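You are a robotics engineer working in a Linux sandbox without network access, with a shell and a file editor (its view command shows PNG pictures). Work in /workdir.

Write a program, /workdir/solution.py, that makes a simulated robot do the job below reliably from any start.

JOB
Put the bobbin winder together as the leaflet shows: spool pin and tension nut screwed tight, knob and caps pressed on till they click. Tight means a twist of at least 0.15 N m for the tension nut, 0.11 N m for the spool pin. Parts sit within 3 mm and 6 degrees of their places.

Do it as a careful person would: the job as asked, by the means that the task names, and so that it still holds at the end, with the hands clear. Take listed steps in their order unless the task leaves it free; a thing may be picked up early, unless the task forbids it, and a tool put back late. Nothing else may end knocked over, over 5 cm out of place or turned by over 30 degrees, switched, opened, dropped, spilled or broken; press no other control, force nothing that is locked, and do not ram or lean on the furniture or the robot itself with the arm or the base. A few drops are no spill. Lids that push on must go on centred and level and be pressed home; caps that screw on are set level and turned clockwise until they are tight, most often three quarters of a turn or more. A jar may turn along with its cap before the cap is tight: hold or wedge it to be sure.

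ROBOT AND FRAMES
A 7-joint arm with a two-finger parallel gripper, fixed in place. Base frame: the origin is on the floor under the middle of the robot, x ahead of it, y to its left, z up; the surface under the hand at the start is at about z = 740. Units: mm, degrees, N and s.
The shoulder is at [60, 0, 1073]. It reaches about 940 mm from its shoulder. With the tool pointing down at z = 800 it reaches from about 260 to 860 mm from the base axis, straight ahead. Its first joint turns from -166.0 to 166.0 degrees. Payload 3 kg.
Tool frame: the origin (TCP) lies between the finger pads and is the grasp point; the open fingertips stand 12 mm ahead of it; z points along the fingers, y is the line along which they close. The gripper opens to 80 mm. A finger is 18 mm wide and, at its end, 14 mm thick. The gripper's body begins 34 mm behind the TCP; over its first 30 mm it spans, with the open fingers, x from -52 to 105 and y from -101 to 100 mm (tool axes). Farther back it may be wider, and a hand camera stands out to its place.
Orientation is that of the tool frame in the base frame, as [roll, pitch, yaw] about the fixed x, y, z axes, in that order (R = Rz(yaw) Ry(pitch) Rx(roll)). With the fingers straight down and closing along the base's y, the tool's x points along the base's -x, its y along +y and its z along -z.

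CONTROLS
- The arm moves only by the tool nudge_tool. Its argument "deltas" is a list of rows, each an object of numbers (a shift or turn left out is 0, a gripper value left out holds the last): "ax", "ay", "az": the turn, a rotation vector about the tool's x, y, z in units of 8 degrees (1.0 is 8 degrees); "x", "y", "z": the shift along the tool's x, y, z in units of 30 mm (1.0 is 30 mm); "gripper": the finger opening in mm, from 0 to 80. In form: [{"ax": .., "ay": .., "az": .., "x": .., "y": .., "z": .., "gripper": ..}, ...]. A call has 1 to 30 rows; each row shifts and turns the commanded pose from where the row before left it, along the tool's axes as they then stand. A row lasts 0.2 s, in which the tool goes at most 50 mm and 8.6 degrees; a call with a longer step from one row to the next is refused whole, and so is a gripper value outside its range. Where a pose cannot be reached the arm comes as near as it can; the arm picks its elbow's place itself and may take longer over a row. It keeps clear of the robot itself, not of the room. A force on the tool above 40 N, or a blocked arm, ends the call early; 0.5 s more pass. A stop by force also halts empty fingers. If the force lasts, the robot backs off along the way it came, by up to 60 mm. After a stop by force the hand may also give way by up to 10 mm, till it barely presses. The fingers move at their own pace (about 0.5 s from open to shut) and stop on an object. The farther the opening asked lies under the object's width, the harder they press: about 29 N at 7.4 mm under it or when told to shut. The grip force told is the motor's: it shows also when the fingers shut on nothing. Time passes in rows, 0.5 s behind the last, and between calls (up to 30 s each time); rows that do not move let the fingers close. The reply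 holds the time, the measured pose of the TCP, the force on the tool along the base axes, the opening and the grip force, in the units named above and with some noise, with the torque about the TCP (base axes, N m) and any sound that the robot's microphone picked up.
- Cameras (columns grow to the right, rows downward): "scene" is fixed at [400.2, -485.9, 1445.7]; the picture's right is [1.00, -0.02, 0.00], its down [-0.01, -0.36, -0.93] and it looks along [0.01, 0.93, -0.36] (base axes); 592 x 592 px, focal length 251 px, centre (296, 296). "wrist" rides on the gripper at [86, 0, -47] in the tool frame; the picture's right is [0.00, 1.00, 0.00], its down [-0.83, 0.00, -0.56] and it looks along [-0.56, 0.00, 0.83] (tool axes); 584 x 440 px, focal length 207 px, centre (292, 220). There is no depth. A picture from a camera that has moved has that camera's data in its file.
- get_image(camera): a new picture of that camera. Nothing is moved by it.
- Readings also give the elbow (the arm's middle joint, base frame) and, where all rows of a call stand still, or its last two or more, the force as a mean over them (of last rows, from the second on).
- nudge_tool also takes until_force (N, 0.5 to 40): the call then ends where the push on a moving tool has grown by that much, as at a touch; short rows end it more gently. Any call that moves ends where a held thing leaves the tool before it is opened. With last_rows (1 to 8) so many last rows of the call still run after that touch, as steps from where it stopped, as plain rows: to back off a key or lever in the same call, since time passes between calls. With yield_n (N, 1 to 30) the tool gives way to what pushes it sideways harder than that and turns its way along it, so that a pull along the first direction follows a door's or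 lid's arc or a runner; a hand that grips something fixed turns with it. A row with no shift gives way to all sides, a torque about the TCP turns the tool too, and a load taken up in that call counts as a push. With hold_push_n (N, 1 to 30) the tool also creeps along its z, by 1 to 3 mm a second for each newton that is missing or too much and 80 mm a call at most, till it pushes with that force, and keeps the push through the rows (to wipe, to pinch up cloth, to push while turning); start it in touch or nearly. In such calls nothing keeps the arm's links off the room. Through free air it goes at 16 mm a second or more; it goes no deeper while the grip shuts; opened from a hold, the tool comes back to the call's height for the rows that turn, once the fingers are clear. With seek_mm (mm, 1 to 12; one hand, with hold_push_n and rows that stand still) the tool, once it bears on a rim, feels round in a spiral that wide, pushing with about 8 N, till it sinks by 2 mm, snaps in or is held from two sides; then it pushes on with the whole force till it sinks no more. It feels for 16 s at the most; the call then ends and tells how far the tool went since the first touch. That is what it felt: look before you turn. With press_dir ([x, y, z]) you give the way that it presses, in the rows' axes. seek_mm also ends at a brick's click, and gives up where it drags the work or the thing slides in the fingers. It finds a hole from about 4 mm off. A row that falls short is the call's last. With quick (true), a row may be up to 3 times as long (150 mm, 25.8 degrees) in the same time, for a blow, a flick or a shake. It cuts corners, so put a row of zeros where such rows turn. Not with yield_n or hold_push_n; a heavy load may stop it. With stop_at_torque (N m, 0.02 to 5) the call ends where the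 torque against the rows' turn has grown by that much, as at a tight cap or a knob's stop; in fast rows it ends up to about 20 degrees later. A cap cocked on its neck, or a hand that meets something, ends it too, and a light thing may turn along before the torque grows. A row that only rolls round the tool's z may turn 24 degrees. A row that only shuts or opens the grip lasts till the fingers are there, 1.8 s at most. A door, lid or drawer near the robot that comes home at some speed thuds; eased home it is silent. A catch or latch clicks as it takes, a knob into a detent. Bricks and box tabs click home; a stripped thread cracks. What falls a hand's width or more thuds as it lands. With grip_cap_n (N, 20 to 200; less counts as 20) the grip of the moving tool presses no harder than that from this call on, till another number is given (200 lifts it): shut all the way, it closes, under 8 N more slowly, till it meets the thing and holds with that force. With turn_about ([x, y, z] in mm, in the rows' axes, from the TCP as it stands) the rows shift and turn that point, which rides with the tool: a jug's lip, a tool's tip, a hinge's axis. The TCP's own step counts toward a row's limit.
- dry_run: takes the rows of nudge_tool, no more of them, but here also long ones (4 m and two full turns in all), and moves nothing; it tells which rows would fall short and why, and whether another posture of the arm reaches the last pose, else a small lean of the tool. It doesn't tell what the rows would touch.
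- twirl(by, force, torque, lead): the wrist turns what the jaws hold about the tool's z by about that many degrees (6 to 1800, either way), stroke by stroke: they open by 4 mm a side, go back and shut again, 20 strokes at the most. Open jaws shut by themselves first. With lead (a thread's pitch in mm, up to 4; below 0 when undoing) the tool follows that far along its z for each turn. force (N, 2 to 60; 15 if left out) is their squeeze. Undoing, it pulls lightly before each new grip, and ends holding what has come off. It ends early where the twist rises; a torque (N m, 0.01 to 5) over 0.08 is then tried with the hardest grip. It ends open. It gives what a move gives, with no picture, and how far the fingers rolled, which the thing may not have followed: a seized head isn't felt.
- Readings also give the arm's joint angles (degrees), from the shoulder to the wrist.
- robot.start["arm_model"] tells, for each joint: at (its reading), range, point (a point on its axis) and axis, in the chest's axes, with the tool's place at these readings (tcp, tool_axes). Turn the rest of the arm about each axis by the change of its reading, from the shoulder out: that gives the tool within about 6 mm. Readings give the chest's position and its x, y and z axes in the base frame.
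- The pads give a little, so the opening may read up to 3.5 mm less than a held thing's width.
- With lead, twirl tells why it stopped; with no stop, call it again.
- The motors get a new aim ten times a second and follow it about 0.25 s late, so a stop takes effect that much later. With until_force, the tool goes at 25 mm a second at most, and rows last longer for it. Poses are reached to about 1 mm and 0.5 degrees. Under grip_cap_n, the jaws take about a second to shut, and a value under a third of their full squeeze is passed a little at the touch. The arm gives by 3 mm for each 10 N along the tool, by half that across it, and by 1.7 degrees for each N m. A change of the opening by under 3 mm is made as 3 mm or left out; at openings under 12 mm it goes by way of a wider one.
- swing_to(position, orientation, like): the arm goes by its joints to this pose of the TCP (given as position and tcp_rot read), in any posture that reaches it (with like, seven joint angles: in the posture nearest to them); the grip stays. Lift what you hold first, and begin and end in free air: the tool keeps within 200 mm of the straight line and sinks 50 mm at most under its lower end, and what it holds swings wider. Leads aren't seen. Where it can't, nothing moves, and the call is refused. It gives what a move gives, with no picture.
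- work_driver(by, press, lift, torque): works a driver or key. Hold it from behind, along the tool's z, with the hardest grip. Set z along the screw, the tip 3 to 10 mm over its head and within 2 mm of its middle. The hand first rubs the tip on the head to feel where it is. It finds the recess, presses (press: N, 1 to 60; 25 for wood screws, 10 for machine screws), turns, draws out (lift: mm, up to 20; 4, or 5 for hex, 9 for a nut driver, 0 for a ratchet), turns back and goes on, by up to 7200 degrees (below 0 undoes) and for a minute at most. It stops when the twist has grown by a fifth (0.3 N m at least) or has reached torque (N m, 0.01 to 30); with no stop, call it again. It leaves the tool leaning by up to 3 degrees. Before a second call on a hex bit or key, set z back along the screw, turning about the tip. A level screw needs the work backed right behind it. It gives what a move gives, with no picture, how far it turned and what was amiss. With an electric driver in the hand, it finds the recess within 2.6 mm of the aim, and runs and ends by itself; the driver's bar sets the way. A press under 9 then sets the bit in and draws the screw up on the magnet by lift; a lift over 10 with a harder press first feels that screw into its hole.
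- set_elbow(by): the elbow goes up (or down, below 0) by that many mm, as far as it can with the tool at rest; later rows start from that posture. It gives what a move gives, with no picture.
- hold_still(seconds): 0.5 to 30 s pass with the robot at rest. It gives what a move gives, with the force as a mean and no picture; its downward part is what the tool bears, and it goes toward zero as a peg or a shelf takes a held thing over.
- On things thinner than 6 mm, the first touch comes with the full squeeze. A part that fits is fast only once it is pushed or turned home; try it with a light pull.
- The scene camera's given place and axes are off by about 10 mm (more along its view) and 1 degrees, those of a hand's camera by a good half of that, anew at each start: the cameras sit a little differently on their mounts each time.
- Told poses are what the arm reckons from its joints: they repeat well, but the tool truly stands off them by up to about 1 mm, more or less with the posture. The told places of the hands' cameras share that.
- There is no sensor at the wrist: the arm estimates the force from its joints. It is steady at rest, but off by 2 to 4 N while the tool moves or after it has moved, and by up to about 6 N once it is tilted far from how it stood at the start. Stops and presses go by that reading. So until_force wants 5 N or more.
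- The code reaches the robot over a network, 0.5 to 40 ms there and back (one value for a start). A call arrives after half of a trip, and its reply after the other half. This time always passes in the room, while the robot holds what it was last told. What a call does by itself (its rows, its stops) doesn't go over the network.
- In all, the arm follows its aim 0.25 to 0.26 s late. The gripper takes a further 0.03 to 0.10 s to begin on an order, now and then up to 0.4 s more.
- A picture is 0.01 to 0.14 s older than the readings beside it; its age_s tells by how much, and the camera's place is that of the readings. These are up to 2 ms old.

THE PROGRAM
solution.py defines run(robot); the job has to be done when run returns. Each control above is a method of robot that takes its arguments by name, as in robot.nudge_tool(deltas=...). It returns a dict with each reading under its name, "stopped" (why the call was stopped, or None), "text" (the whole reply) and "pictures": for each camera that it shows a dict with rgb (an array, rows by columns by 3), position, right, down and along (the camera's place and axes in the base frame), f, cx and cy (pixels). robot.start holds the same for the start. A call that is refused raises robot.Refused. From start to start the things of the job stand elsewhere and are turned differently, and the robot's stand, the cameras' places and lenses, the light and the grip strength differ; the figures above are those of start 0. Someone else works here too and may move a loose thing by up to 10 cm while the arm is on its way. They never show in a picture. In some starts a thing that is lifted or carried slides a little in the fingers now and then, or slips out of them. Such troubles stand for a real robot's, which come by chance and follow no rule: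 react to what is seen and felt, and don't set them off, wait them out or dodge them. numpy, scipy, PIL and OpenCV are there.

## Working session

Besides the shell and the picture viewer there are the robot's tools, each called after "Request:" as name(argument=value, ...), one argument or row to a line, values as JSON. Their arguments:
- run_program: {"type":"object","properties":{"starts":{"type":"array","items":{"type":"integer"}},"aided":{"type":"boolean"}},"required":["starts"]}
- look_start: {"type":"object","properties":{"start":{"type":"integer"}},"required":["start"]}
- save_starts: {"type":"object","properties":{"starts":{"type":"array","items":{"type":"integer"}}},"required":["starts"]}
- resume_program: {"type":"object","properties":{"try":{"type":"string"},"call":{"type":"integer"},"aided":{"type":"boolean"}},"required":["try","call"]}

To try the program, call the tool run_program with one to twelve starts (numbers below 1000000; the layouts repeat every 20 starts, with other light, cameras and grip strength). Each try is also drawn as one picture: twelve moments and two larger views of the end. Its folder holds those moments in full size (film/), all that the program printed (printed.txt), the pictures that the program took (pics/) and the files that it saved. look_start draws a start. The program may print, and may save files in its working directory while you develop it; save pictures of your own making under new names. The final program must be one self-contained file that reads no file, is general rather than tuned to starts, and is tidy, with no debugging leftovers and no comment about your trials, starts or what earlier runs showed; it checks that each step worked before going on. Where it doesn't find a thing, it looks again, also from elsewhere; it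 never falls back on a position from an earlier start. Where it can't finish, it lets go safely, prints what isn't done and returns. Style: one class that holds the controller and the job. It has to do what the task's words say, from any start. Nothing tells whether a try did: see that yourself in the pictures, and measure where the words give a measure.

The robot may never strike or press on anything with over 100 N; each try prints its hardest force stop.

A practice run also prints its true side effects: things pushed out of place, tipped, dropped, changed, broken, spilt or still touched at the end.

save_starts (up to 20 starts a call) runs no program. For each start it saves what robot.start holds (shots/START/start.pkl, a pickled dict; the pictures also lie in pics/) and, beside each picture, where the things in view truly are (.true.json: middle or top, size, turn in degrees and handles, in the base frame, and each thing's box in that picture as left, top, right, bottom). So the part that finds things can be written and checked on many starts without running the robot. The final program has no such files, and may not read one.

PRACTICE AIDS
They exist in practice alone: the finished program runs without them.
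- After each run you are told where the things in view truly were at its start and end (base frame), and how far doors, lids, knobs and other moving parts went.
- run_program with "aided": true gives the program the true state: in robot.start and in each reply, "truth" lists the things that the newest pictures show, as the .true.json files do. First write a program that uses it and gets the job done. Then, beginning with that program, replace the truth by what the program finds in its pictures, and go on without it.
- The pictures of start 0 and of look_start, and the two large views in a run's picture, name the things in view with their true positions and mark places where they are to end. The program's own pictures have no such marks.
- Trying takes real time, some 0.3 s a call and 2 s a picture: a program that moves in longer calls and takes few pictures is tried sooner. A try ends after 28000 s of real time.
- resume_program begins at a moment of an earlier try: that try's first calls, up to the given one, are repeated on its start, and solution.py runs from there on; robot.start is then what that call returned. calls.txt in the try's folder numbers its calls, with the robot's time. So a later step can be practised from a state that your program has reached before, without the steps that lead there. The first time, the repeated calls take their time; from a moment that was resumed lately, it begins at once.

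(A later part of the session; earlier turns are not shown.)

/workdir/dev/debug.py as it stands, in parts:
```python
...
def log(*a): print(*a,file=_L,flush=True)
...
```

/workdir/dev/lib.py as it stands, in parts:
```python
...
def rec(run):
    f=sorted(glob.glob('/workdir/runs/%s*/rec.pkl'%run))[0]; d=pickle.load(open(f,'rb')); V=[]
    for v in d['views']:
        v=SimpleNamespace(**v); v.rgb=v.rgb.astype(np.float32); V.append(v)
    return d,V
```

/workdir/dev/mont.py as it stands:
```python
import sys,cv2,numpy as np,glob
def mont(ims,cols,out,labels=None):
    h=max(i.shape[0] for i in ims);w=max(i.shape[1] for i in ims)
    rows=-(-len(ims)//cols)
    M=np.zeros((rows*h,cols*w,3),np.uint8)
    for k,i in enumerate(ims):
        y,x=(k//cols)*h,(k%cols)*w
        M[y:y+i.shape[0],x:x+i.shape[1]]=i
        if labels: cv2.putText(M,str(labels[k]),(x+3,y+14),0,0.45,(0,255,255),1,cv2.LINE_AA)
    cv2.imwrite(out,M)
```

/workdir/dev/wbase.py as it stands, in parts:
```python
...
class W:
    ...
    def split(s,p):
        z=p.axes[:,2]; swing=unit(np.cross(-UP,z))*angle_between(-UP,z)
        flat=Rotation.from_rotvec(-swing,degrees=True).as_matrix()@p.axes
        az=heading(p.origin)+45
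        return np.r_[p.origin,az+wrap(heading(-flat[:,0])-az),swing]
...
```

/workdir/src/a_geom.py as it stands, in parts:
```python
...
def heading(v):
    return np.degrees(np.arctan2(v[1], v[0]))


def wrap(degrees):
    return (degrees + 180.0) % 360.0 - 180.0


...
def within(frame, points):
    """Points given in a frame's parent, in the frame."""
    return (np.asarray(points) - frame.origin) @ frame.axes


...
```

```bash
cd /workdir && for s in 100 101 102 103 105 106 110 111 112 119; do echo "--- $s"; grep "twirl\|stop_at_torque\|== screw\|!!" runs/020_start$s/log.txt | sed -E "s/\{'by': 900, 'force': ([0-9]+), 'torque': ([0-9.]+), 'lead': 1.0\}//; s/F \[[^]]*\]//; s/the twist at the wrist rose to//; s/'fingers rolled'://; s/real [0-9]+//" | tr -s ' ' | cut -c1-150; done
```

```text
--- 100
== screw_by_rim tension nut #462 t627 
 #475 t707 twirl [-41.7 -25.24 84.2 ] Tz 0.0 w 38.4 { 900.0, 'strokes': 7}
 #476 t768 twirl [-40.64 -26.02 82.4 ] Tz 0.05 w 38.6 { 900.0, 'strokes': 7}
 #477 t803 twirl [-40.22 -26.72 81.6 ] Tz -0.06 w 37.8 the torque asked for { 355.0, 'strokes': 5}
== screw_by_shaft spool pin #563 t929 
 #580 t1019 twirl [-81.38 17.39 71.9 ] Tz -0.12 w 12.8 { 799.0, 'strokes': 7}
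 #581 t1083 twirl [-81.45 17.04 70.9 ] Tz -0.01 w 12.8 { 480.0, 'strokes': 8}
 #582 t1143 twirl [-81.24 17.11 69.5 ] Tz -0.04 w 12.8 { 540.0, 'strokes': 8}
 #583 t1192 twirl [-81.1 16.97 69. ] Tz 0.06 w 12.8 the torque asked for { 236.0, 'strokes': 7}
 #600 t1215 nudge {'stop_at_torque': 0.25} [-81.59 17.18 36.5 ] Tz 0.07 w 21.2 stopped in row 11: the torque grew by the amount asked 
--- 101
== screw_by_rim tension nut #468 t655 
 #483 t735 twirl [-40. -25.19 82.6 ] Tz -0.09 w 38.7 { 900.0, 'strokes': 7}
 #484 t794 twirl [-40.43 -25.05 80.3 ] Tz -0.01 w 37.8 { 900.0, 'strokes': 7}
 #485 t831 twirl [-40.57 -25.48 79.6 ] Tz 0.04 w 36.9 the torque asked for { 388.0, 'strokes': 5}
== screw_by_shaft spool pin #573 t962 
 #586 t1042 twirl [-80.97 18.69 73.7 ] Tz -0.21 w 12.9 { 900.0, 'strokes': 7}
 #587 t1107 twirl [-79.98 18.41 72.7 ] Tz -0.17 w 12.9 { 900.0, 'strokes': 6}
 #588 t1145 twirl [-80.26 18.55 72.8 ] Tz -0.18 w 12.9 the torque asked for { 337.0, 'strokes': 4}
 #606 t1168 nudge {'stop_at_torque': 0.25} [-80.33 18.62 36.1 ] Tz -0.13 w 21.3 stopped in row 7: the torque grew by the amount asked 
--- 102
== screw_by_rim tension nut #449 t620 
 #466 t703 twirl [-39.6 -25.55 83.27] Tz -0.16 w 37.8 { 900.0, 'strokes': 7}
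 #467 t764 twirl [-39.67 -25.62 81.37] Tz -0.09 w 37.8 { 900.0, 'strokes': 7}
 #468 t800 twirl [-39.81 -25.48 80.67] Tz -0.03 w 37.8 the torque asked for { 354.0, 'strokes': 5}
== screw_by_shaft spool pin #555 t928 
 #572 t1008 twirl [-79.97 18.51 72.97] Tz -0.03 w 12.8 { 900.0, 'strokes': 6}
 #573 t1073 twirl [-80.4 17.66 71.17] Tz -0.01 w 13.0 { 610.0, 'strokes': 7}
 #574 t1123 twirl [-80.11 18.65 68.77] Tz -0.03 w 13.0 the torque asked for { 597.0, 'strokes': 6}
 #592 t1151 nudge {'stop_at_torque': 0.25} [-79.83 18.65 35.57] Tz 0.37 w 20.8 stopped in row 16: the torque grew by the amount asked 
--- 103
== screw_by_rim tension nut #479 t687 
 #495 t766 twirl [-39.11 -25.62 82.78] Tz -0.06 w 39.6 { 900.0, 'strokes': 7}
 #496 t827 twirl [-39.74 -25.69 81.48] Tz -0.24 w 40.5 { 900.0, 'strokes': 7}
 #497 t864 twirl [-38.75 -26.12 80.88] Tz -0.15 w 39.8 the torque asked for { 386.0, 'strokes': 5}
== screw_by_shaft spool pin #546 t934 
 #561 t1023 twirl [-79.17 18.88 72.28] Tz -0.08 w 13.0 { 900.0, 'strokes': 8}
 #562 t1093 twirl [-79.31 19.16 70.78] Tz -0.15 w 13.0 { 610.0, 'strokes': 8}
 #563 t1157 twirl [-79.03 19.59 69.08] Tz -0.25 w 13.0 the torque asked for { 612.0, 'strokes': 9}
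 #582 t1182 nudge {'stop_at_torque': 0.25} [-79.45 19.59 36.28] Tz -0.04 w 20.9 stopped in row 5: the torque grew by the amount asked 
--- 105
== screw_by_rim tension nut #478 t669 
 #492 t740 twirl [-40.46 -24.35 83.81] Tz -0.07 w 40.5 { 900.0, 'strokes': 6}
 #493 t802 twirl [-40.39 -24.14 81.51] Tz -0.14 w 39.4 { 900.0, 'strokes': 6}
 #494 t847 twirl [-40.25 -24.28 81.91] Tz -0.09 w 39.7 the torque asked for { 364.0, 'strokes': 5}
== screw_by_shaft spool pin #541 t908 
 #554 t985 twirl [-80.57 20.95 72.91] Tz -0.07 w 13.0 { 900.0, 'strokes': 7}
 #555 t1044 twirl [-80.43 20.67 71.11] Tz -0.01 w 13.0 { 891.0, 'strokes': 8}
 #556 t1080 twirl [-81. 20.1 70.01] Tz 0.01 w 12.7 the torque asked for { 312.0, 'strokes': 4}
 #578 t1110 nudge {'stop_at_torque': 0.25} [-80.57 20.25 36.31] Tz -0.46 w 20.8 stopped in row 12: the torque grew by the amount asked 
--- 106
!! #395 insert RuntimeError('the tension disc has slipped in the fingers')
!! #395 put_on RuntimeError('the tension disc has slipped in the fingers')
== screw_by_rim tension nut #538 t767 
 #554 t848 twirl [-40.19 -25.47 82.45] Tz 0.09 w 38.9 { 900.0, 'strokes': 7}
 #555 t908 twirl [-40.19 -25.19 79.65] Tz 0.06 w 37.7 { 900.0, 'strokes': 7}
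 #556 t944 twirl [-39.84 -25.26 78.35] Tz 0.04 w 37.7 the torque asked for { 344.0, 'strokes': 5}
== screw_by_shaft spool pin #647 t1078 
 #661 t1161 twirl [-80.58 19.83 73.85] Tz 0.06 w 12.9 { 730.0, 'strokes': 9}
 #662 t1225 twirl [-80.02 19.69 71.85] Tz 0.01 w 12.9 { 900.0, 'strokes': 6}
 #663 t1275 twirl [-80.01 20.39 69.65] Tz 0.01 w 13.1 the torque asked for { 508.0, 'strokes': 5}
 #681 t1300 nudge {'stop_at_torque': 0.25} [-80.93 21.17 36.15] Tz 0.31 w 21.4 
!! #683 screw_by_shaft RuntimeError('the spool pin has not come tight')
== screw_by_shaft spool pin #685 t1304 
 #703 t1336 twirl [-80.37 20.61 70.35] Tz -0.02 w 13.1 the torque asked for { 0.0, 'strokes': 2}
 #723 t1361 nudge {'stop_at_torque': 0.25} [-81.49 21.88 36.65] Tz -0.09 w 20.9 stopped in row 10: the torque grew by the amount asked 
--- 110
!! #343 take RuntimeError('the tension disc has slipped in the fingers')
!! #343 put_on RuntimeError('the tension disc has slipped in the fingers')
!! #375 fetch RuntimeError('the tension disc is not where it was')
!! #375 put_on RuntimeError('the tension disc is not where it was')
== screw_by_rim tension nut #513 t737 
 #527 t807 twirl [-40.03 -24.97 82.16] Tz 0.15 w 37.6 { 900.0, 'strokes': 6}
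 #528 t868 twirl [-39.75 -25.25 79.16] Tz 0.09 w 37.6 { 900.0, 'strokes': 6}
 #529 t911 twirl [-39.89 -25.39 78.86] Tz 0.02 w 37.6 the torque asked for { 364.0, 'strokes': 5}
!! #604 take RuntimeError('the spool pin has slipped in the fingers')
!! #604 put_on RuntimeError('the spool pin has slipped in the fingers')
== screw_by_shaft spool pin #674 t1142 
 #688 t1225 twirl [-80.14 19.21 73.66] Tz 0.09 w 12.8 { 621.0, 'strokes': 8}
 #689 t1287 twirl [-80.21 18.71 72.06] Tz 0.12 w 12.8 { 661.0, 'strokes': 8}
 #690 t1358 twirl [-79.86 19.35 69.76] Tz 0.0 w 12.8 the torque asked for { 827.0, 'strokes': 7}
 #715 t1389 nudge {'stop_at_torque': 0.25} [-79.29 18.36 36.56] Tz -0.07 w 20.8 stopped in row 9: the torque grew by the amount asked 
--- 111
== screw_by_rim tension nut #508 t733 
 #521 t804 twirl [-40.03 -24.96 82.89] Tz -0.13 w 37.6 { 900.0, 'strokes': 6}
 #522 t866 twirl [-39.39 -26.17 80.79] Tz -0.13 w 37.6 { 900.0, 'strokes': 6}
 #523 t911 twirl [-39.67 -25.46 79.69] Tz -0.17 w 37.6 the torque asked for { 364.0, 'strokes': 5}
== screw_by_shaft spool pin #574 t978 
 #588 t1053 twirl [-80.61 17.89 72.89] Tz -0.09 w 12.9 { 900.0, 'strokes': 6}
 #589 t1117 twirl [-80.6 19.02 70.99] Tz -0.04 w 12.9 { 900.0, 'strokes': 6}
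 #590 t1152 twirl [-80.32 18.6 70.09] Tz -0.11 w 12.9 the torque asked for { 336.0, 'strokes': 4}
 #612 t1184 nudge {'stop_at_torque': 0.25} [-80.67 19.38 36.19] Tz -0.08 w 21.1 
!! #614 screw_by_shaft RuntimeError('the spool pin has not come tight')
== screw_by_shaft spool pin #616 t1188 
 #633 t1220 twirl [-80.11 18.95 69.79] Tz -0.11 w 12.7 the torque asked for { 2.0, 'strokes': 2}
 #656 t1247 nudge {'stop_at_torque': 0.25} [-80.53 19.23 36.59] Tz -0.01 w 20.7 stopped in row 3: the torque grew by the amount asked 
!! #765 take RuntimeError('the fingers have missed the spool cap')
!! #765 put_on RuntimeError('the fingers have missed the spool cap')
!! #846 press RuntimeError('the arm fell short of its aim (out of reach)')
--- 112
!! #214 insert RuntimeError('the bobbin has slipped in the fingers')
!! #214 put_on RuntimeError('the bobbin has slipped in the fingers')
!! #399 fetch RuntimeError('there is no room for the hand')
!! #399 put_on RuntimeError('there is no room for the hand')
== screw_by_rim tension nut #545 t784 
 #558 t862 twirl [-40.94 -26.44 82.56] Tz 0.02 w 38.7 { 900.0, 'strokes': 7}
 #559 t923 twirl [-40.51 -27.29 80.86] Tz 0.1 w 37.8 { 900.0, 'strokes': 7}
 #560 t960 twirl [-41.29 -27.22 79.76] Tz 0.01 w 37.8 the torque asked for { 388.0, 'strokes': 5}
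!! #622 take RuntimeError('the spool pin has slipped in the fingers')
!! #622 put_on RuntimeError('the spool pin has slipped in the fingers')
== screw_by_shaft spool pin #691 t1164 
 #708 t1240 twirl [-80.84 17.51 72.46] Tz -0.12 w 12.9 { 900.0, 'strokes': 6}
 #709 t1303 twirl [-81.48 17.16 69.86] Tz -0.18 w 12.9 { 900.0, 'strokes': 6}
 #710 t1339 twirl [-80.77 17.73 68.86] Tz 0.02 w 12.9 the torque asked for { 297.0, 'strokes': 4}
 #729 t1366 nudge {'stop_at_torque': 0.25} [-81.55 18.36 35.76] Tz -0.15 w 21.0 stopped in row 15: the torque grew by the amount asked 
!! #752 take RuntimeError('the fingers have missed the spool felt')
!! #752 put_on RuntimeError('the fingers have missed the spool felt')
!! #785 fetch RuntimeError('there is no room for the hand')
!! #785 put_on RuntimeError('there is no room for the hand')
!! #816 fetch RuntimeError('there is no room for the hand')
!! #816 put_on RuntimeError('there is no room for the hand')
!! #850 fetch RuntimeError('there is no room for the hand')
!! #850 put_on RuntimeError('there is no room for the hand')
!! #880 fetch RuntimeError('there is no room for the hand')
!! #880 put_on RuntimeError('there is no room for the hand')
!! #911 fetch RuntimeError('there is no room for the hand')
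!! #911 put_on RuntimeError('there is no room for the hand')
--- 119
== screw_by_rim tension nut #449 t630 
 #466 t714 twirl [-39.28 -25.26 83.95] Tz -0.07 w 37.8 { 900.0, 'strokes': 7}
 #467 t777 twirl [-39.98 -24.55 81.05] Tz -0.15 w 37.8 { 900.0, 'strokes': 7}
 #468 t814 twirl [-39.84 -24.69 80.15] Tz 0.0 w 37.8 the torque asked for { 354.0, 'strokes': 5}
== screw_by_shaft spool pin #550 t943 
 #565 t1024 twirl [-79.84 20.01 73.45] Tz -0.19 w 12.8 { 900.0, 'strokes': 8}
 #566 t1086 twirl [-80.55 19.59 71.75] Tz -0.27 w 12.8 { 900.0, 'strokes': 6}
 #567 t1122 twirl [-79.98 19.45 70.45] Tz -0.02 w 12.8 the torque asked for { 286.0, 'strokes': 4}
 #586 t1151 nudge {'stop_at_torque': 0.25} [-79.49 19.66 36.85] Tz 0.47 w 21.0 
!! #588 screw_by_shaft RuntimeError('the spool pin has not come tight')
== screw_by_shaft spool pin #590 t1155 
 #607 t1187 twirl [-79.91 20.51 69.65] Tz -0.02 w 13.0 the torque asked for { 0.0, 'strokes': 2}
 #629 t1213 nudge {'stop_at_torque': 0.25} [-80.97 21.15 36.75] Tz 0.25 w 20.6 stopped in row 4: the torque grew by the amount asked 
```

```bash
cd /workdir && grep -H "heard" runs/020*/log.txt | grep -v "'heard': 'snap'}" | sed -E "s/runs.020_start//; s/.log.txt//; s/F \[[^]]*\]//" | tr -s ' ' | cut -c1-170; cat > dev/tr.py <<'EOF'
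from lib import *
d,V=rec(sys.argv[1]); k=d['kit']
for name in sys.argv[2:]:
    last=None
    for v in V:
        T=[t for t in v.truth or [] if name in t['name']]
        if T:
            cur=[(tuple(within(k,t['centre']).round(0).tolist()),t['tilt'],round(wrap(t['yaw']-heading(k.axes[:,0])))) for t in T]
            if last is None or len(cur)!=len(last) or any(np.abs(np.subtract(a[0],b[0])).max()>1.5 or abs(a[1]-b[1])>1 or abs(wrap(a[2]-b[2]))>1.5 for a,b in zip(cur,last)):
                print(name,v.n,v.step,v.tag.split('/')[:3],cur); last=cur
EOF
python3 dev/tr.py 020_start106 "hub cap" "drive wheel" "spool pin"; sed -n '/== put_on hub cap/,/== put_on winder/p' runs/020_start106/log.txt | cut -c1-160
```

```text
103: #272 t387 nudge {'until_force': 25} [97.1 0.74 81.08] Tz -0.23 w 0.0 stopped in row 15: F {'heard': 'snap, pop'}
106: #395 t562 nudge [-108.78 -0.32 117.15] Tz 0.02 w 0.0 stopped in row 10: the held thing left the tool {'heard': 'thud'}
hub cap 5  ['calibrate'] [((216.0, -10.0, 7.0), 0, 180)]
hub cap 122 hub cap ['put_on', 'insert'] [((6.0, 46.0, 87.0), 0, -65)]
hub cap 124 hub cap ['put_on', 'insert'] [((60.0, -0.0, 81.0), 0, -65)]
hub cap 135 hub cap ['put_on', 'gap_under'] [((61.0, -1.0, 58.0), 0, -64)]
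hub cap 151 winder spindle ['put_on', 'fetch'] [((61.0, 1.0, 58.0), 0, -64)]
hub cap 644 spool pin ['put_on', 'gap_under'] [((59.0, 1.0, 58.0), 0, -64)]
hub cap 668 spool pin ['screw_by_shaft', 'run_down', 'gap_under'] [((61.0, 1.0, 58.0), 0, -64)]
drive wheel 5  ['calibrate'] [((190.0, 84.0, 13.0), 0, 0)]
drive wheel 64 drive wheel ['put_on', 'insert'] [((96.0, 61.0, 80.0), 0, 0)]
drive wheel 68 drive wheel ['put_on', 'insert'] [((60.0, -0.0, 87.0), 0, 0)]
drive wheel 77 drive wheel ['put_on', 'gap_under'] [((61.0, 1.0, 37.0), 0, -8)]
drive wheel 90 drive wheel ['align', 'gap_under'] [((61.0, 1.0, 37.0), 0, 0)]
drive wheel 329 tension disc ['put_on', 'fetch'] [((60.0, -0.0, 37.0), 0, 2)]
spool pin 5  ['calibrate'] [((-154.0, -91.0, 8.0), 98, -93)]
spool pin 561 tension nut ['screw_by_rim', 'run_down', 'gap_under'] [((-154.0, -91.0, 8.0), 98, -95)]
spool pin 603 spool pin ['put_on', 'fetch'] [((-201.0, -61.0, 8.0), 98, -167)]
spool pin 629 spool pin ['put_on', 'insert'] [((-155.0, 21.0, 65.0), 71, -114)]
spool pin 633 spool pin ['put_on', 'insert'] [((-80.0, 20.0, 84.0), 1, -144)]
spool pin 644 spool pin ['put_on', 'gap_under'] [((-80.0, 20.0, 64.0), 0, -142)]
spool pin 668 spool pin ['screw_by_shaft', 'run_down', 'gap_under'] [((-80.0, 20.0, 58.0), 0, -133)]
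spool pin 689 spool pin ['screw_by_shaft', 'run_down', 'gap_under'] [((-79.0, 21.0, 58.0), 0, -144)]
== put_on hub cap #93 t141 real 300
  measured (array([214.98, -10.45,  -0.04]), 'tilt 0.0 head 105 q 0.86', 'moved', array([-0.33, -0.54,  0.02]))
  direct cost 0.67 (0s)
  grasp hub cap [214.98 -10.45  13.96] yaw 25 lean 0 in part [-0. -0. 14.] open 34 room [ 1.96  6.1  22.61]
    #106 t154 nudge  g34 [215.47  -9.86  49.25] F [-1.2, -1.6, 1.2] Tz 0.02 w 34.0  
    settled [ 0.    0.04 -0.54] [214.98 -10.45  31.81] yaw 25 lean 0 q 56 20 -12 147 17 14 48
    #114 t166 nudge {'until_force': 7}  [214.91 -10.28  17.55] F [-0.6, -1.1, 1.2] Tz 0.12 w 34.0  
    #115 t168 nudge {'until_force': 6}  [214.91  -9.86  14.25] F [-2.2, -1.4, 0.8] Tz 0.07 w 34.0  
    #116 t170 nudge  g0 [214.91  -9.86  14.25] F [-2.0, -1.3, 0.8] Tz 0.07 w 20.7  
  plate [-0.64  0.12 -0.15] 0.25 crank 0.1 q 0.82 (0s)
  held [ 0.21  0.   14.29] fit [-0.35  0.14 14.66] tilt 0.4 q 0.95 
    #125 t182 nudge {'until_force': 7}  [58.67  0.63 75.05] F [-0.7, -0.7, -0.6] Tz 0.12 w 20.7  
    settled [ 0.12 -0.41 -0.01] [59.21  0.5  75.14] yaw 140 lean 0 q 55 15 6 144 -4 21 -31
    #128 t187 nudge {'until_force': 7}  [59.65  0.06 65.05] F [-0.5, -1.7, 1.9] Tz 0.04 w 20.7 stopped in row 12: F 
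    #129 t188 nudge {'until_force': 7}  [59.73  0.27 65.15] F [-0.4, -2.2, 1.5] Tz 0.05 w 20.7 stopped in row 2: F 
  bottom at 30.9
    #130 t189 nudge  g32 [58.81  0.2  64.75] F [-0.7, -0.6, 0.4] Tz 0.0 w 31.5  
    #132 t192 nudge  g80 [59.23  0.34 99.75] F [-0.1, -0.4, -0.1] Tz -0.16 w 80.0  
  plate [-0.37  0.08  0.25] 0.19 crank -0.1 q 0.83 (0s)
  gap 1.41 q [0.84, 0.86]
== press hub cap #138 t197 real 397
    #140 t199 nudge  g0 [ 89.14 -24.49  77.85] F [0.1, -1.3, 0.5] Tz 0.02 w 0.0  
    settled [-0.38  0.01 -0.2 ] [ 59.63   0.28 111.05] yaw 140 lean 0 q 53 9 8 144 -3 26 -32
    #143 t205 nudge {'until_force': 7}  [60.01  0.41 80.95] F [-1.2, -0.8, 1.1] Tz 0.12 w 0.0  
    settled [-0.38 -0.14  0.1 ] [59.63  0.28 81.05] yaw 140 lean 0 q 53 14 7 144 -4 23 -31
    #144 t208 nudge {'until_force': 18}  [59.59  0.98 76.85] F [-0.6, -0.4, 1.1] Tz -0.04 w 0.0 stopped in row 13: F 
    #145 t211 nudge {'until_force': 25}  [59.59  0.98 76.75] F [-2.3, -1.0, 3.4] Tz -0.06 w 0.0 stopped in row 12: F {'heard': 'snap'}
    #146 t215 nudge {'until_force': 32}  [59.8   0.76 76.75] F [-1.2, -2.0, 4.3] Tz -0.12 w 0.0 stopped in row 14: F 
== put_on winder spindle #147 t216 real 450
```

```bash
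cd /workdir && cat > dev/tr2.py <<'EOF'
from lib import *
for s in sys.argv[1:]:
    d,V=rec(s); out=[]
    for name,steps in (('spool pin',('spool pin','spool felt','spool')),('tension nut',('tension nut','spool pin','spool felt','spool cap'))):
        last=None; base=None; o=[]
        for v in V:
            B=[t for t in v.truth or [] if t['name']=='winder base']
            T=[t for t in v.truth or [] if t['name']==name]
            if B: base=B[0]['yaw']
            if T and v.step in steps and v.fitted>=(10 if name=='spool pin' else 9):
                cur=(round(wrap(T[0]['yaw']-base)),T[0]['centre'][2])
                if last is None or abs(cur[0]-last[0])>1: o.append('#%d %d z%d'%(v.n,*cur)); last=cur
        out.append(name.split()[-1]+': '+', '.join(o))
    print(s,' | '.join(out))
EOF
python3 dev/tr2.py 020_start{100,101,102,103,105,106,110,111,112,119}; sed -n '/== press spool cap/,$p' runs/020_start111/log.txt | cut -c1-200 | grep -v settled
```

```text
020_start100 pin: #560 171 z812, #588 -174 z806, #608 172 z806 | nut: #459 -61 z827, #482 -76 z821
020_start101 pin: #570 177 z812, #593 -165 z806, #614 -172 z806 | nut: #465 -152 z827, #490 -167 z821
020_start102 pin: #552 134 z812, #579 151 z806, #600 139 z806 | nut: #446 171 z827, #473 155 z821
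020_start103 pin: #543 170 z812, #568 -176 z806, #590 179 z806 | nut: #476 -31 z827, #502 -43 z821
020_start105 pin: #538 172 z812, #561 -174 z806, #585 173 z806 | nut: #475 -122 z827, #499 -132 z821
020_start106 pin: #644 -142 z812, #668 -133 z806, #689 -144 z806 | nut: #535 -177 z827, #561 172 z821
020_start110 pin: #671 -180 z812, #695 -161 z806, #723 -167 z806 | nut: #510 36 z827, #534 23 z821
020_start111 pin: #571 53 z812, #595 69 z806, #620 52 z806 | nut: #505 -53 z827, #528 -72 z821
020_start112 pin: #688 158 z812, #715 174 z806, #737 158 z806 | nut: #542 -14 z827, #565 -30 z821
020_start119 pin: #547 131 z812, #572 146 z806, #594 131 z806 | nut: #446 -162 z827, #473 -173 z821
== press spool cap #831 t1487 real 3198
    #833 t1489 nudge  g0 [-46.48   1.49 115.29] F [0.0, 0.5, 0.8] Tz -0.06 w 0.0  
    #840 t1501 nudge {'until_force': 7}  [-81.1   19.52 118.69] F [0.0, 1.7, 1.8] Tz -0.04 w 0.0  
    #842 t1506 nudge {'until_force': 18}  [-80.11  20.08 113.69] F [-0.8, 1.0, 1.8] Tz -0.09 w 0.0 stopped in row 15: F 
    #843 t1509 nudge {'until_force': 25}  [-79.82  20.22 113.69] F [0.0, 0.9, 4.0] Tz -0.17 w 0.0 stopped in row 14: F 
    #844 t1513 nudge {'until_force': 32}  [-79.82  20.36 112.59] F [0.1, -1.1, 5.3] Tz -0.18 w 0.0 stopped in row 18: F {'heard': 'snap'}
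    #845 t1517 nudge {'until_force': 39}  [-80.11  20.51 112.39] F [-1.5, -8.6, 37.4] Tz -0.15 w 0.0  
!! #846 press RuntimeError('the arm fell short of its aim (out of reach)')
    #847 t1519 nudge  g11 [-80.46  18.17 118.59] F [-0.5, 0.0, 0.1] Tz -0.2 w 11.0  
== press spool cap #848 t1520 real 3300
    #850 t1522 nudge  g0 [-81.03  18.18 153.49] F [-0.2, 1.1, 0.7] Tz -0.17 w 0.0  
    #854 t1530 nudge {'until_force': 7}  [-79.68  19.23 118.19] F [0.3, 0.8, 0.9] Tz 0.12 w 0.0  
    #859 t1538 nudge {'until_force': 18}  [-80.67  20.08 112.69] F [-0.4, -0.1, 2.8] Tz -0.1 w 0.0 stopped in row 16: F 
end #862 t1543
```

```bash
cd /workdir && cat > dev/lg.sh <<'EOF'
#!/bin/sh
# lg.sh run from to : compact log between call numbers
awk -v a=$2 -v b=$3 '{ if (match($0,/#[0-9]+/)) n=substr($0,RSTART+1,RLENGTH-1)+0; if (n>=a && n<=b) print }' /workdir/runs/$1*/log.txt | grep -v "settled\|set_e" | sed -E "s/nudge \{'until_force': ([0-9]+)\}/F\1/; s/stopped in row ([0-9]+): F/stop\1/; s/Tz [-0-9.]+//; s/array//g; s/ t[0-9]+ / /; s/RuntimeError//; s/'//g; s/real [0-9]+//" | grep -v "^!! #[0-9]* put_on" | tr -s ' ' | cut -c1-${4:-170}
EOF
chmod +x dev/lg.sh; python3 dev/tr.py 020_start112 "drive wheel" felt "steel bobbin" "orange" "spool pin"| cut -c1-150; dev/lg.sh 020_start112 195 270;  dev/lg.sh 020_start112 380 410; dev/lg.sh 020_start112 605 650; dev/lg.sh 020_start112 730 790
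```

```text
drive wheel 5  ['calibrate'] [((190.0, 85.0, 13.0), 0, 0)]
drive wheel 63 drive wheel ['put_on', 'insert'] [((96.0, 62.0, 80.0), 0, -8)]
drive wheel 67 drive wheel ['put_on', 'insert'] [((60.0, 1.0, 87.0), 0, -8)]
drive wheel 76 drive wheel ['put_on', 'gap_under'] [((60.0, -0.0, 37.0), 0, -8)]
drive wheel 90 drive wheel ['align', 'gap_under'] [((60.0, 1.0, 37.0), 0, 0)]
drive wheel 323 crank knob ['put_on', 'gap_under'] [((60.0, -1.0, 37.0), 0, 4)]
drive wheel 342 tension disc ['put_on', 'fetch'] [((58.0, -1.0, 37.0), 0, 5)]
felt 5  ['calibrate'] [((77.0, 104.0, 12.0), 0, 0)]
felt 758 spool felt ['recover', 'survey'] [((74.0, 76.0, 2.0), 0, -83)]
steel bobbin 5  ['calibrate'] [((205.0, -102.0, 5.0), 0, 123)]
steel bobbin 219 bobbin ['recover', 'survey'] [((-70.0, 3.0, 32.0), 90, 72)]
steel bobbin 264 bobbin ['put_on', 'insert'] [((2.0, -71.0, 93.0), 40, -118)]
steel bobbin 268 bobbin ['put_on', 'insert'] [((3.0, 1.0, 84.0), 0, -112)]
steel bobbin 277 bobbin ['put_on', 'gap_under'] [((2.0, -1.0, 55.0), 0, -112)]
orange 5  ['calibrate'] [((-46.0, -125.0, 18.0), 16, -7)]
orange 76 drive wheel ['put_on', 'gap_under'] [((-48.0, -125.0, 18.0), 17, -8)]
orange 264 bobbin ['put_on', 'insert'] [((-48.0, -127.0, 18.0), 17, -7)]
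orange 715 spool pin ['screw_by_shaft', 'run_down', 'gap_under'] [((-44.0, -123.0, 14.0), 0, -9)]
spool pin 5  ['calibrate'] [((-145.0, -65.0, 8.0), 98, 48)]
spool pin 63 drive wheel ['put_on', 'insert'] [((-146.0, -64.0, 8.0), 98, 102)]
spool pin 90 drive wheel ['align', 'gap_under'] [((-146.0, -64.0, 8.0), 98, 100)]
spool pin 264 bobbin ['put_on', 'insert'] [((-147.0, -65.0, 8.0), 98, 104)]
spool pin 603 spool pin ['put_on', 'fetch'] [((-181.0, -41.0, 8.0), 98, -61)]
spool pin 628 spool pin ['recover', 'survey'] [((-183.0, -47.0, 8.0), 98, -32)]
spool pin 675 spool pin ['put_on', 'insert'] [((-147.0, 29.0, 59.0), 71, 138)]
spool pin 679 spool pin ['put_on', 'insert'] [((-82.0, 18.0, 84.0), 0, 159)]
spool pin 688 spool pin ['put_on', 'gap_under'] [((-82.0, 18.0, 64.0), 0, 159)]
spool pin 715 spool pin ['screw_by_shaft', 'run_down', 'gap_under'] [((-81.0, 17.0, 58.0), 0, 175)]
spool pin 737 spool felt ['put_on', 'fetch'] [((-80.0, 18.0, 58.0), 0, 159)]
 #202 nudge g37 [ 204.9 -100.97 44.76] F [1.4, 1.2, 1.2] w 37.2 
 #206 F7 [ 205.04 -101.96 17.56] F [1.6, 0.1, 2.9] w 37.2 
 #207 F6 [ 204.76 -102.38 13.26] F [2.0, 1.4, 1.8] w 37.2 
 #208 nudge g0 [ 204.83 -102.45 13.26] F [1.9, 1.3, 1.9] w 22.8 
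 #214 nudge [-67.83 11.3 99.16] F [3.2, 1.2, 0.4] w 0.0 stopped in row 3: the held thing left the tool 
!! #214 insert (the bobbin has slipped in the fingers)
== recover bobbin #214 
 bottom at 66.0
 #215 nudge g11 [-67.83 11.3 99.16] F [3.2, 1.1, 0.5] w 11.1 
 #217 nudge g80 [-67.69 11.16 133.96] F [0.4, -0.7, 1.0] w 79.8 
survey #239 felt 76,105 0.71; spool -48,-125 t16 0.47; knob 160,0 t1 0.67; nut -152,38 t2 0.68; cap -211,92 t3 0.68; pin -147,-64 t97 0.53; bobbin -71,3 t89 0.37; disc -4
== put_on bobbin #239 
 measured (([-75.85, 4.6 , 32.51]), tilt 90.0 head -18 q 0.76, moved, ([ 0.15, -0.11, 0.33]))
 measured (([-75.79, 4.74, 32.27]), tilt 90.0 head -18 q 0.80, moved, ([ 0.05, 0.13, -0.24]))
 direct cost 2.88 (1s)
 grasp bobbin [-75.36 4.6 35.91] yaw 162 lean 50 in part [-3.64 0. 10.55] open 37 room [ 1.3 2.68 10.75]
 #251 nudge g37 [-71.22 3.38 80.16] F [1.4, 0.0, 1.5] w 37.2 
 #255 F7 [-74.97 4.29 40.46] F [2.6, 0.5, 2.2] w 37.2 
 #256 F6 [-75.25 4.58 34.96] F [4.2, -1.1, 3.7] w 37.2 
 #257 nudge g0 [-74.26 5.14 35.86] F [6.0, 0.5, 5.1] w 23.1 
 plate [-0.71 -1.67 0.27] 0.68 crank -0.3 q 0.84 (1s)
 held [ 3.46 -0. 9.72] fit [ 3.88 0.04 10.53] tilt 0.0 q 0.89 
 #269 F7 [ 2.53 2.22 77.06] F [4.6, 0.9, 0.7] w 22.8 
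 #270 F7 [ 2.25 2.5 60.66] F [5.3, 0.3, 2.2] w 22.8 stop20 
== put_on tension disc #386 
 measured (([-83.48, 159.85, -1.53]), tilt 43.3 head 100 q 0.47, moved, ([-14.07, 10.77, -9.63]))
 measured (([-82.24, 155.5 , 4.58]), tilt 67.5 head 89 q 0.51, moved, ([ 1.45, -3.92, 5.51]))
 direct cost inf (0s)
 direct cost 1.14 (0s)
 move cost inf (2s)
!! #399 fetch (there is no room for the hand)
== recover tension disc #399 
 measured (([-182.1 , -3.27, 13.13]), tilt 98.0 head -89 q 0.77, moved, ([ 0.05, 0.05, -0.17]))
 direct cost 2.48 (2s)
 grasp spool pin [-181.49 -38.74 16.03] yaw 91 lean 26 in part [-7.81 -0. 34.73] open 18 room [ 1.3 4.89 18.26]
 #614 nudge g18 [-180.94 -40.67 59.56] F [0.3, 0.7, -0.1] w 17.7 
 #619 F7 [-180.87 -39.04 19.86] F [1.4, 0.9, 0.3] w 17.7 
 #620 F6 [-181.79 -38.83 15.76] F [1.5, 1.5, 0.3] w 17.7 
 #621 nudge g0 [-181.79 -38.83 15.76] F [1.3, 1.4, 0.3] w 4.5 
 #622 nudge [-181.86 -39.18 36.06] F [0.3, 0.7, -0.3] w 0.0 stopped in row 5: the held thing left the tool 
!! #622 take (the spool pin has slipped in the fingers)
== recover spool pin #622 
 bottom at 13.4
 #623 nudge g11 [-181.86 -39.18 36.06] F [0.4, 0.8, -0.3] w 11.1 
 #625 nudge g80 [-182. -39.18 70.76] F [0.9, 1.8, -2.0] w 79.8 
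survey #647 felt 75,104 0.73; spool -47,-127 t16 0.45; cap -211,91 t5 0.70; pin -183,-47 t97 0.50
== put_on spool pin #647 
 measured (([-183.52, -9.47, 13.32]), tilt 98.0 head -89 q 0.71, moved, ([-0. , -0.28, -1.02]))
 measured (([-183.49, -9.51, 13.26]), tilt 98.0 head -89 q 0.75, moved, ([ 0.02, -0.03, -0.06]))
 direct cost 2.47 (2s)
 grasp spool pin [-182.61 -44.98 16.03] yaw 91 lean 26 in part [-7.68 -0. 34.75] open 18 room [ 1.3 4.84 18.45]
 #730 nudge g32 [-81.55 18.36 35.76] F [2.8, -1.0, 0.9] w 31.8 
== put_on spool felt #731 
 #732 nudge g80 [-81.48 18.29 70.16] F [3.6, -0.8, 1.4] w 79.8 
 measured (([ 75.61, 103.67, 9.82]), tilt 0.0 head 66 q 0.97, moved, ([ 0.27, -0.19, -0.21]))
 direct cost 2.93 (0s)
 grasp spool felt [ 75.61 103.67 22.32] yaw 76 lean 0 in part [ 0. 0. 12.5] open 52 room [0.32 6.05 5.21]
 #744 nudge g52 [ 75.66 104.3 50.86] F [2.7, 0.2, 0.7] w 51.9 
 #750 F7 [ 75.38 103.59 26.66] F [2.0, 1.5, 1.4] w 51.9 
 #751 F6 [ 75.23 103.59 22.86] F [2.4, 1.8, 1.1] w 51.9 
 #752 nudge g0 [ 75.09 103.31 22.86] F [2.2, 1.5, 0.9] w 0.0 stopped in row 2: the held thing left the tool 
!! #752 take (the fingers have missed the spool felt)
== recover spool felt #752 
 #753 nudge g11 [ 75.02 103.24 22.86] F [1.8, 1.0, 1.7] w 11.1 
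 #755 nudge g80 [ 74.81 104.01 57.56] F [2.5, 1.4, 0.6] w 80.1 
survey #778 felt 73,76 0.68; spool -45,-123 t1 0.48; cap -211,91 t2 0.71
== put_on spool felt #778 
 measured (([73.07, 75.82, -0.02]), tilt 0.0 head 164 q 0.70, moved, ([ 0. , -0.45, -0.01]))
 direct cost inf (0s)
!! #785 fetch (there is no room for the hand)
== recover spool felt #785 
```

```bash
cd /workdir && python3 dev/tr.py 020_start113 "spool pin" "winder base" | cut -c1-150; dev/lg.sh 020_start113 545 700 200 | head -70
```

```text
spool pin 5  ['calibrate'] [((-119.0, 90.0, 8.0), 98, 98)]
spool pin 564 spool pin ['put_on', 'fetch'] [((-184.0, 4.0, 8.0), 98, 146)]
spool pin 587 spool pin ['put_on', 'insert'] [((-166.0, 19.0, 52.0), 75, 142)]
spool pin 592 spool pin ['put_on', 'insert'] [((-81.0, 19.0, 84.0), 1, 168)]
spool pin 605 spool pin ['recover', 'survey'] [((-183.0, 4.0, 8.0), 98, 146)]
spool pin 664 spool pin ['put_on', 'fetch'] [((200.0, -41.0, 8.0), 98, -34)]
spool pin 688 spool pin ['put_on', 'insert'] [((-155.0, 33.0, 66.0), 72, 137)]
spool pin 692 spool pin ['put_on', 'insert'] [((-82.0, 20.0, 85.0), 0, 159)]
spool pin 704 spool pin ['recover', 'survey'] [((202.0, -40.0, 8.0), 98, -18)]
spool pin 900 spool pin ['put_on', 'insert'] [((-145.0, 56.0, 62.0), 70, 107)]
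spool pin 904 spool pin ['put_on', 'insert'] [((-81.0, 19.0, 84.0), 3, 132)]
winder base 5  ['calibrate'] [((0.0, -0.0, 41.0), 0, 0)]
winder base 564 spool pin ['put_on', 'fetch'] [((-18.0, 14.0, 41.0), 0, 0)]
 #549 F7 [-128.02 90.7 17.99] F [0.3, 1.6, 1.2] w 46.5 
 #550 F6 [-127.88 90.98 12.79] F [0.2, 1.7, 1.1] w 46.5 
 #551 nudge g0 [-126.82 91.05 12.99] F [2.1, -0.5, 1.3] w 5.0 
 set down [-184.38 -7.85 13.44] yaw 90 lean 0
 #556 F7 [-185.46 -7.72 17.39] F [0.4, 0.6, 0.8] w 5.0 
 #557 F6 [-184.54 -8.21 12.79] F [0.2, 1.2, 4.1] w 5.0 
 bottom at -6.5
 #558 nudge g16 [-184.05 -7.72 12.79] F [-1.2, -0.4, 7.0] w 15.8 
 #560 nudge g80 [-183.98 -8.07 46.49] F [0.5, 1.3, 0.5] w 79.9 
 measured (([-183.85, -34.26, 13.31]), tilt 98.0 head 90 q 0.83, moved, ([-3.5 , 4.55, 0.36]))
 measured (([-183.82, -34.24, 13.33]), tilt 98.0 head 90 q 0.82, moved, ([-0.01, 0.02, 0.02]))
 direct cost 3.06 (1s)
 grasp spool pin [-183.56 21.84 15.8 ] yaw -90 lean 22 in part [-10.25 0. 55.19] open 18 room [ 1.3 6.08 17.48]
 #574 nudge g18 [-183.27 2.96 59.49] F [-0.7, 0.7, 1.8] w 17.8 
 #579 F7 [-183.69 21.63 20.29] F [1.3, 1.5, 3.3] w 17.8 
 #580 F6 [-183.69 21.91 14.99] F [1.3, 1.9, 2.9] w 17.8 
 #581 nudge g0 [-183.69 21.91 14.99] F [1.5, 1.9, 3.1] w 5.0 
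!! #592 follow_plate (the plate is not where it was)
== recover spool pin #592 
 set down [-183.69 21.91 14.99] yaw -90 lean 22
 #596 F7 [-183.4 21.77 20.09] F [0.5, 1.3, 2.2] w 5.0 
 #597 F6 [-183.05 22.26 14.99] F [-1.0, 0.9, 4.2] w 5.0 
 bottom at -6.6
 #598 nudge g16 [-183.54 22.19 14.89] F [-0.3, 0.2, 5.1] w 15.8 
 #600 nudge g80 [-183.62 21.7 48.39] F [0.8, 2.2, 2.3] w 79.9 
survey #626 felt 59,119 0.73; spool -204,-63 t1 0.60; cap 23,-108 t3 0.81; pin -183,4 t96 0.54
== put_on spool pin #626 
 measured (([-183.01, -34.1 , 13.27]), tilt 98.0 head 90 q 0.85, moved, ([ 0.08, -0.21, -0.85]))
 measured (([-182.95, -34.09, 13.16]), tilt 98.0 head 90 q 0.81, moved, ([ 0.02, 0.01, -0.11]))
 direct cost 3.05 (1s)
 direct cost 2.49 (0s)
 move cost 4.06 (4s)
 grasp spool pin [-182.97 21.89 15.65] yaw -90 lean 20 in part [-10.26 0. 55.09] open 18 room [ 1.3 6.08 18.6 ]
 #641 nudge g18 [-183.62 3.46 58.89] F [0.5, 0.7, 0.6] w 17.5 
 #646 F7 [-183.05 22.12 19.99] F [0.4, 2.4, 2.4] w 17.5 
 #647 F6 [-183.54 21.06 15.09] F [1.0, 1.7, 2.5] w 17.5 
 #648 nudge g0 [-183.62 20.99 15.19] F [0.3, 1.5, 2.8] w 5.0 
 set down [200. -58.36 15.9 ] yaw 90 lean 20
 #654 F7 [199.47 -59.02 19.49] F [0.4, 0.2, -0.6] w 5.0 
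 #655 F6 [199.47 -58.6 15.19] F [0.1, 0.3, 2.8] w 5.0 
 bottom at -6.4
 #656 nudge g16 [199.47 -58.74 14.89] F [0.8, 0.1, 2.6] w 15.8 
 #658 nudge g80 [199.4 -58.1 49.19] F [0.2, 0.4, 0.0] w 79.9 
 measured (([199.53, -3.68, 13.32]), tilt 98.0 head -90 q 0.79, moved, ([-0.05, -0.24, 0.01]))
 measured (([199.62, -3.48, 13.02]), tilt 98.0 head -90 q 0.72, moved, ([ 0.08, 0.2 , -0.31]))
 direct cost 2.66 (2s)
 grasp spool pin [199.55 -49.36 16.03] yaw 90 lean 26 in part [-9.37 0. 45.01] open 18 room [ 1.3 6.08 18.45]
 #674 nudge g18 [199.76 -41.34 58.79] F [0.9, 0.8, 1.7] w 17.8 
 #678 F7 [199.97 -48.34 21.29] F [0.1, 1.0, 1.6] w 17.8 
 #679 F6 [200.04 -49.54 15.19] F [-0.7, 0.1, 1.1] w 17.8 
 #680 nudge g0 [199.9 -49.54 15.29] F [-1.0, 0.1, 0.9] w 5.0 
!! #692 follow_plate (the plate is not where it was)
== recover spool pin #692 
 set down [199.9 -49.54 15.29] yaw 90 lean 26
 #696 F7 [199.97 -49.33 18.69] F [0.2, 0.2, 0.1] w 5.0 
 #697 F6 [199.9 -49.12 16.59] F [-0.1, 1.2, -1.0] w 5.0 
 bottom at -5.8
 #698 nudge g16 [199.9 -49.12 16.59] F [-0.1, 1.3, -0.5] w 16.2 
 #700 nudge g80 [199.97 -49.19 51.29] F [-0.6, 0.9, 0.1] w 79.9 
```

```bash
cd /workdir && python3 dev/tr.py 020_start118 "spindle" | cut -c1-150; dev/lg.sh 020_start118 146 215 200 | head -40;  python3 dev/tr.py 020_start110 "disc" | cut -c1-170 | head -20; dev/lg.sh 020_start110 330 420 200 | head -40
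```

```text
spindle 5  ['calibrate'] [((160.0, -64.0, 20.0), 0, 0)]
spindle 157 winder spindle ['recover', 'survey'] [((144.0, -38.0, 9.0), 102, -156)]
 #146 F6 [160.3 -65.52 25.42] F [0.3, 0.4, 0.1] w 28.0 
 #147 nudge g0 [159.88 -65.24 25.42] F [-0.1, 1.8, 2.1] w 15.0 
 #152 nudge [101.95 -3.66 105.02] F [-0.1, 1.7, 1.4] w 0.0 stopped in row 8: the held thing left the tool 
!! #152 insert (the winder spindle has slipped in the fingers)
== recover winder spindle #152 
 bottom at 59.6
 #153 nudge g11 [101.95 -3.66 104.92] F [-1.2, 2.3, 0.4] w 10.8 
 #155 nudge g80 [101.81 -3.94 140.32] F [-0.7, 1.6, 0.9] w 80.1 
survey #175 felt 76,104 0.69; spool -176,-147 t81 0.49; knob -12,-81 t82 0.56; spindle 144,-39 t99 0.49; nut -160,5 t4 0.65; cap -251,62 t40 0.56; pin -165,80 t1 0.40; bobbin 35,-123 t4 0.66; disc -40
== put_on winder spindle #175 
 measured (([128.56, -26.7 , 15.01]), tilt 107.0 head -38 q 0.55, moved, ([-0.03, 0.46, -0.83]))
 measured (([128.78, -26.39, 15. ]), tilt 107.0 head -38 q 0.57, moved, ([ 0.06, 0.1 , -0.02]))
 direct cost inf (1s)
 direct cost inf (0s)
 move cost inf (3s)
!! #186 fetch (there is no room for the hand)
== recover winder spindle #186 
survey #207 felt 76,105 0.67; spool -177,-148 t88 0.45; knob -12,-81 t83 0.65; spindle 144,-38 t103 0.49; nut -161,6 t5 0.65; cap -247,58 t26 0.77; pin -165,80 t1 0.41; bobbin -259,66 t74 0.39; disc 3
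== put_on winder spindle #207 
 measured (([128.51, -26.78, 15. ]), tilt 107.0 head -37 q 0.55, moved, ([-0.57, -0.26, 0.59]))
 measured (([128.71, -26.6 , 14.94]), tilt 107.0 head -38 q 0.57, moved, ([ 0.07, 0.02, -0.06]))
 direct cost inf (1s)
 direct cost inf (0s)
 move cost inf (3s)
disc 5  ['calibrate'] [((-40.0, 105.0, 11.0), 0, 0), ((15.0, 105.0, 11.0), 0, 0)]
disc 309 tension disc ['put_on', 'insert'] [((-110.0, -11.0, 107.0), 0, 94), ((15.0, 105.0, 11.0), 0, 0)]
disc 311 tension disc ['put_on', 'insert'] [((-39.0, -24.0, 99.0), 0, 94), ((15.0, 105.0, 11.0), 0, 0)]
disc 320 tension disc ['put_on', 'gap_under'] [((-39.0, -24.0, 45.0), 0, 102), ((15.0, 105.0, 11.0), 0, 0)]
disc 420 tension disc ['put_on', 'insert'] [((-39.0, -24.0, 45.0), 0, 102), ((-107.0, -0.0, 106.0), 0, 93)]
disc 422 tension disc ['put_on', 'insert'] [((-39.0, -24.0, 45.0), 0, 102), ((-41.0, -24.0, 100.0), 0, 93)]
disc 432 tension disc ['put_on', 'gap_under'] [((-39.0, -24.0, 45.0), 0, 102), ((-41.0, -24.0, 48.0), 0, 93)]
disc 534 tension nut ['screw_by_rim', 'run_down', 'gap_under'] [((-39.0, -26.0, 45.0), 0, 103), ((-39.0, -26.0, 48.0), 0, 93)]
 #336 nudge g38 [ 15.13 105.24 50.16] F [0.3, -1.0, 1.2] w 38.4 
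 #340 F7 [ 15.49 106.16 25.66] F [0.9, -0.6, 1.5] w 38.4 
 #341 F6 [ 14.78 105.17 21.86] F [1.1, -1.0, 4.0] w 38.4 
 #342 nudge g0 [ 15.13 105.52 21.86] F [0.2, -3.1, 6.3] w 23.2 
 #343 nudge [ 14.21 104.46 39.46] F [1.6, -1.7, 0.1] w 0.0 stopped in row 5: the held thing left the tool 
!! #343 take (the tension disc has slipped in the fingers)
== recover tension disc #343 
 bottom at 7.5
 #344 nudge g11 [ 14.36 104.46 39.46] F [1.6, -1.7, 0.2] w 11.2 
 #346 nudge g80 [ 14.85 104.53 74.36] F [1.0, -0.4, -0.7] w 79.6 
survey #367 felt 76,105 0.68; spool -223,-103 t1 0.54; nut -69,-84 t4 0.64; cap -243,-9 t4 0.80; pin -177,-48 t99 0.47; disc -104,151 t51 0.55; spring -105,107 t5 0.33
== put_on tension disc #367 
 measured None
!! #375 fetch (the tension disc is not where it was)
== recover tension disc #375 
survey #396 felt 76,105 0.66; spool -224,-103 t3 0.58; nut -69,-85 t6 0.64; cap -243,-9 t7 0.78; pin -178,-48 t98 0.59; disc 15,104 t3 0.56; spring -105,105 t7 0.38
== put_on tension disc #396 
 measured (([ 14.63, 104.27, 10.03]), tilt 0.0 head -94 q 0.46, moved, ([-0.03, 0.35, -0.65]))
 direct cost 2.28 (0s)
 grasp tension disc [ 14.63 104.27 22.03] yaw 66 lean 0 in part [-0. 0. 12.] open 38 room [0.03 5.86 6.59]
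 #406 nudge g38 [ 15.06 103.19 48.86] F [-1.0, -1.3, 1.9] w 38.0 
 #410 F7 [ 14.36 104.74 26.46] F [1.6, -2.4, 2.0] w 38.0 
 #411 F6 [ 13.93 104.74 22.06] F [1.0, -1.6, 3.5] w 38.0 stop14 
 #412 F6 [ 14.78 104.74 21.76] F [-0.5, -1.3, 7.4] w 38.0 
 #413 nudge g0 [ 14.92 105.17 21.76] F [-0.1, -1.7, 7.1] w 23.2 
 plate [-0.36 0.52 0.16] -0.02 crank -0.3 q 0.48 (1s)
 held [ 0.94 -0. 12. ] fit [ 0.34 0. 11.34] tilt 0.7 q 0.45 
```

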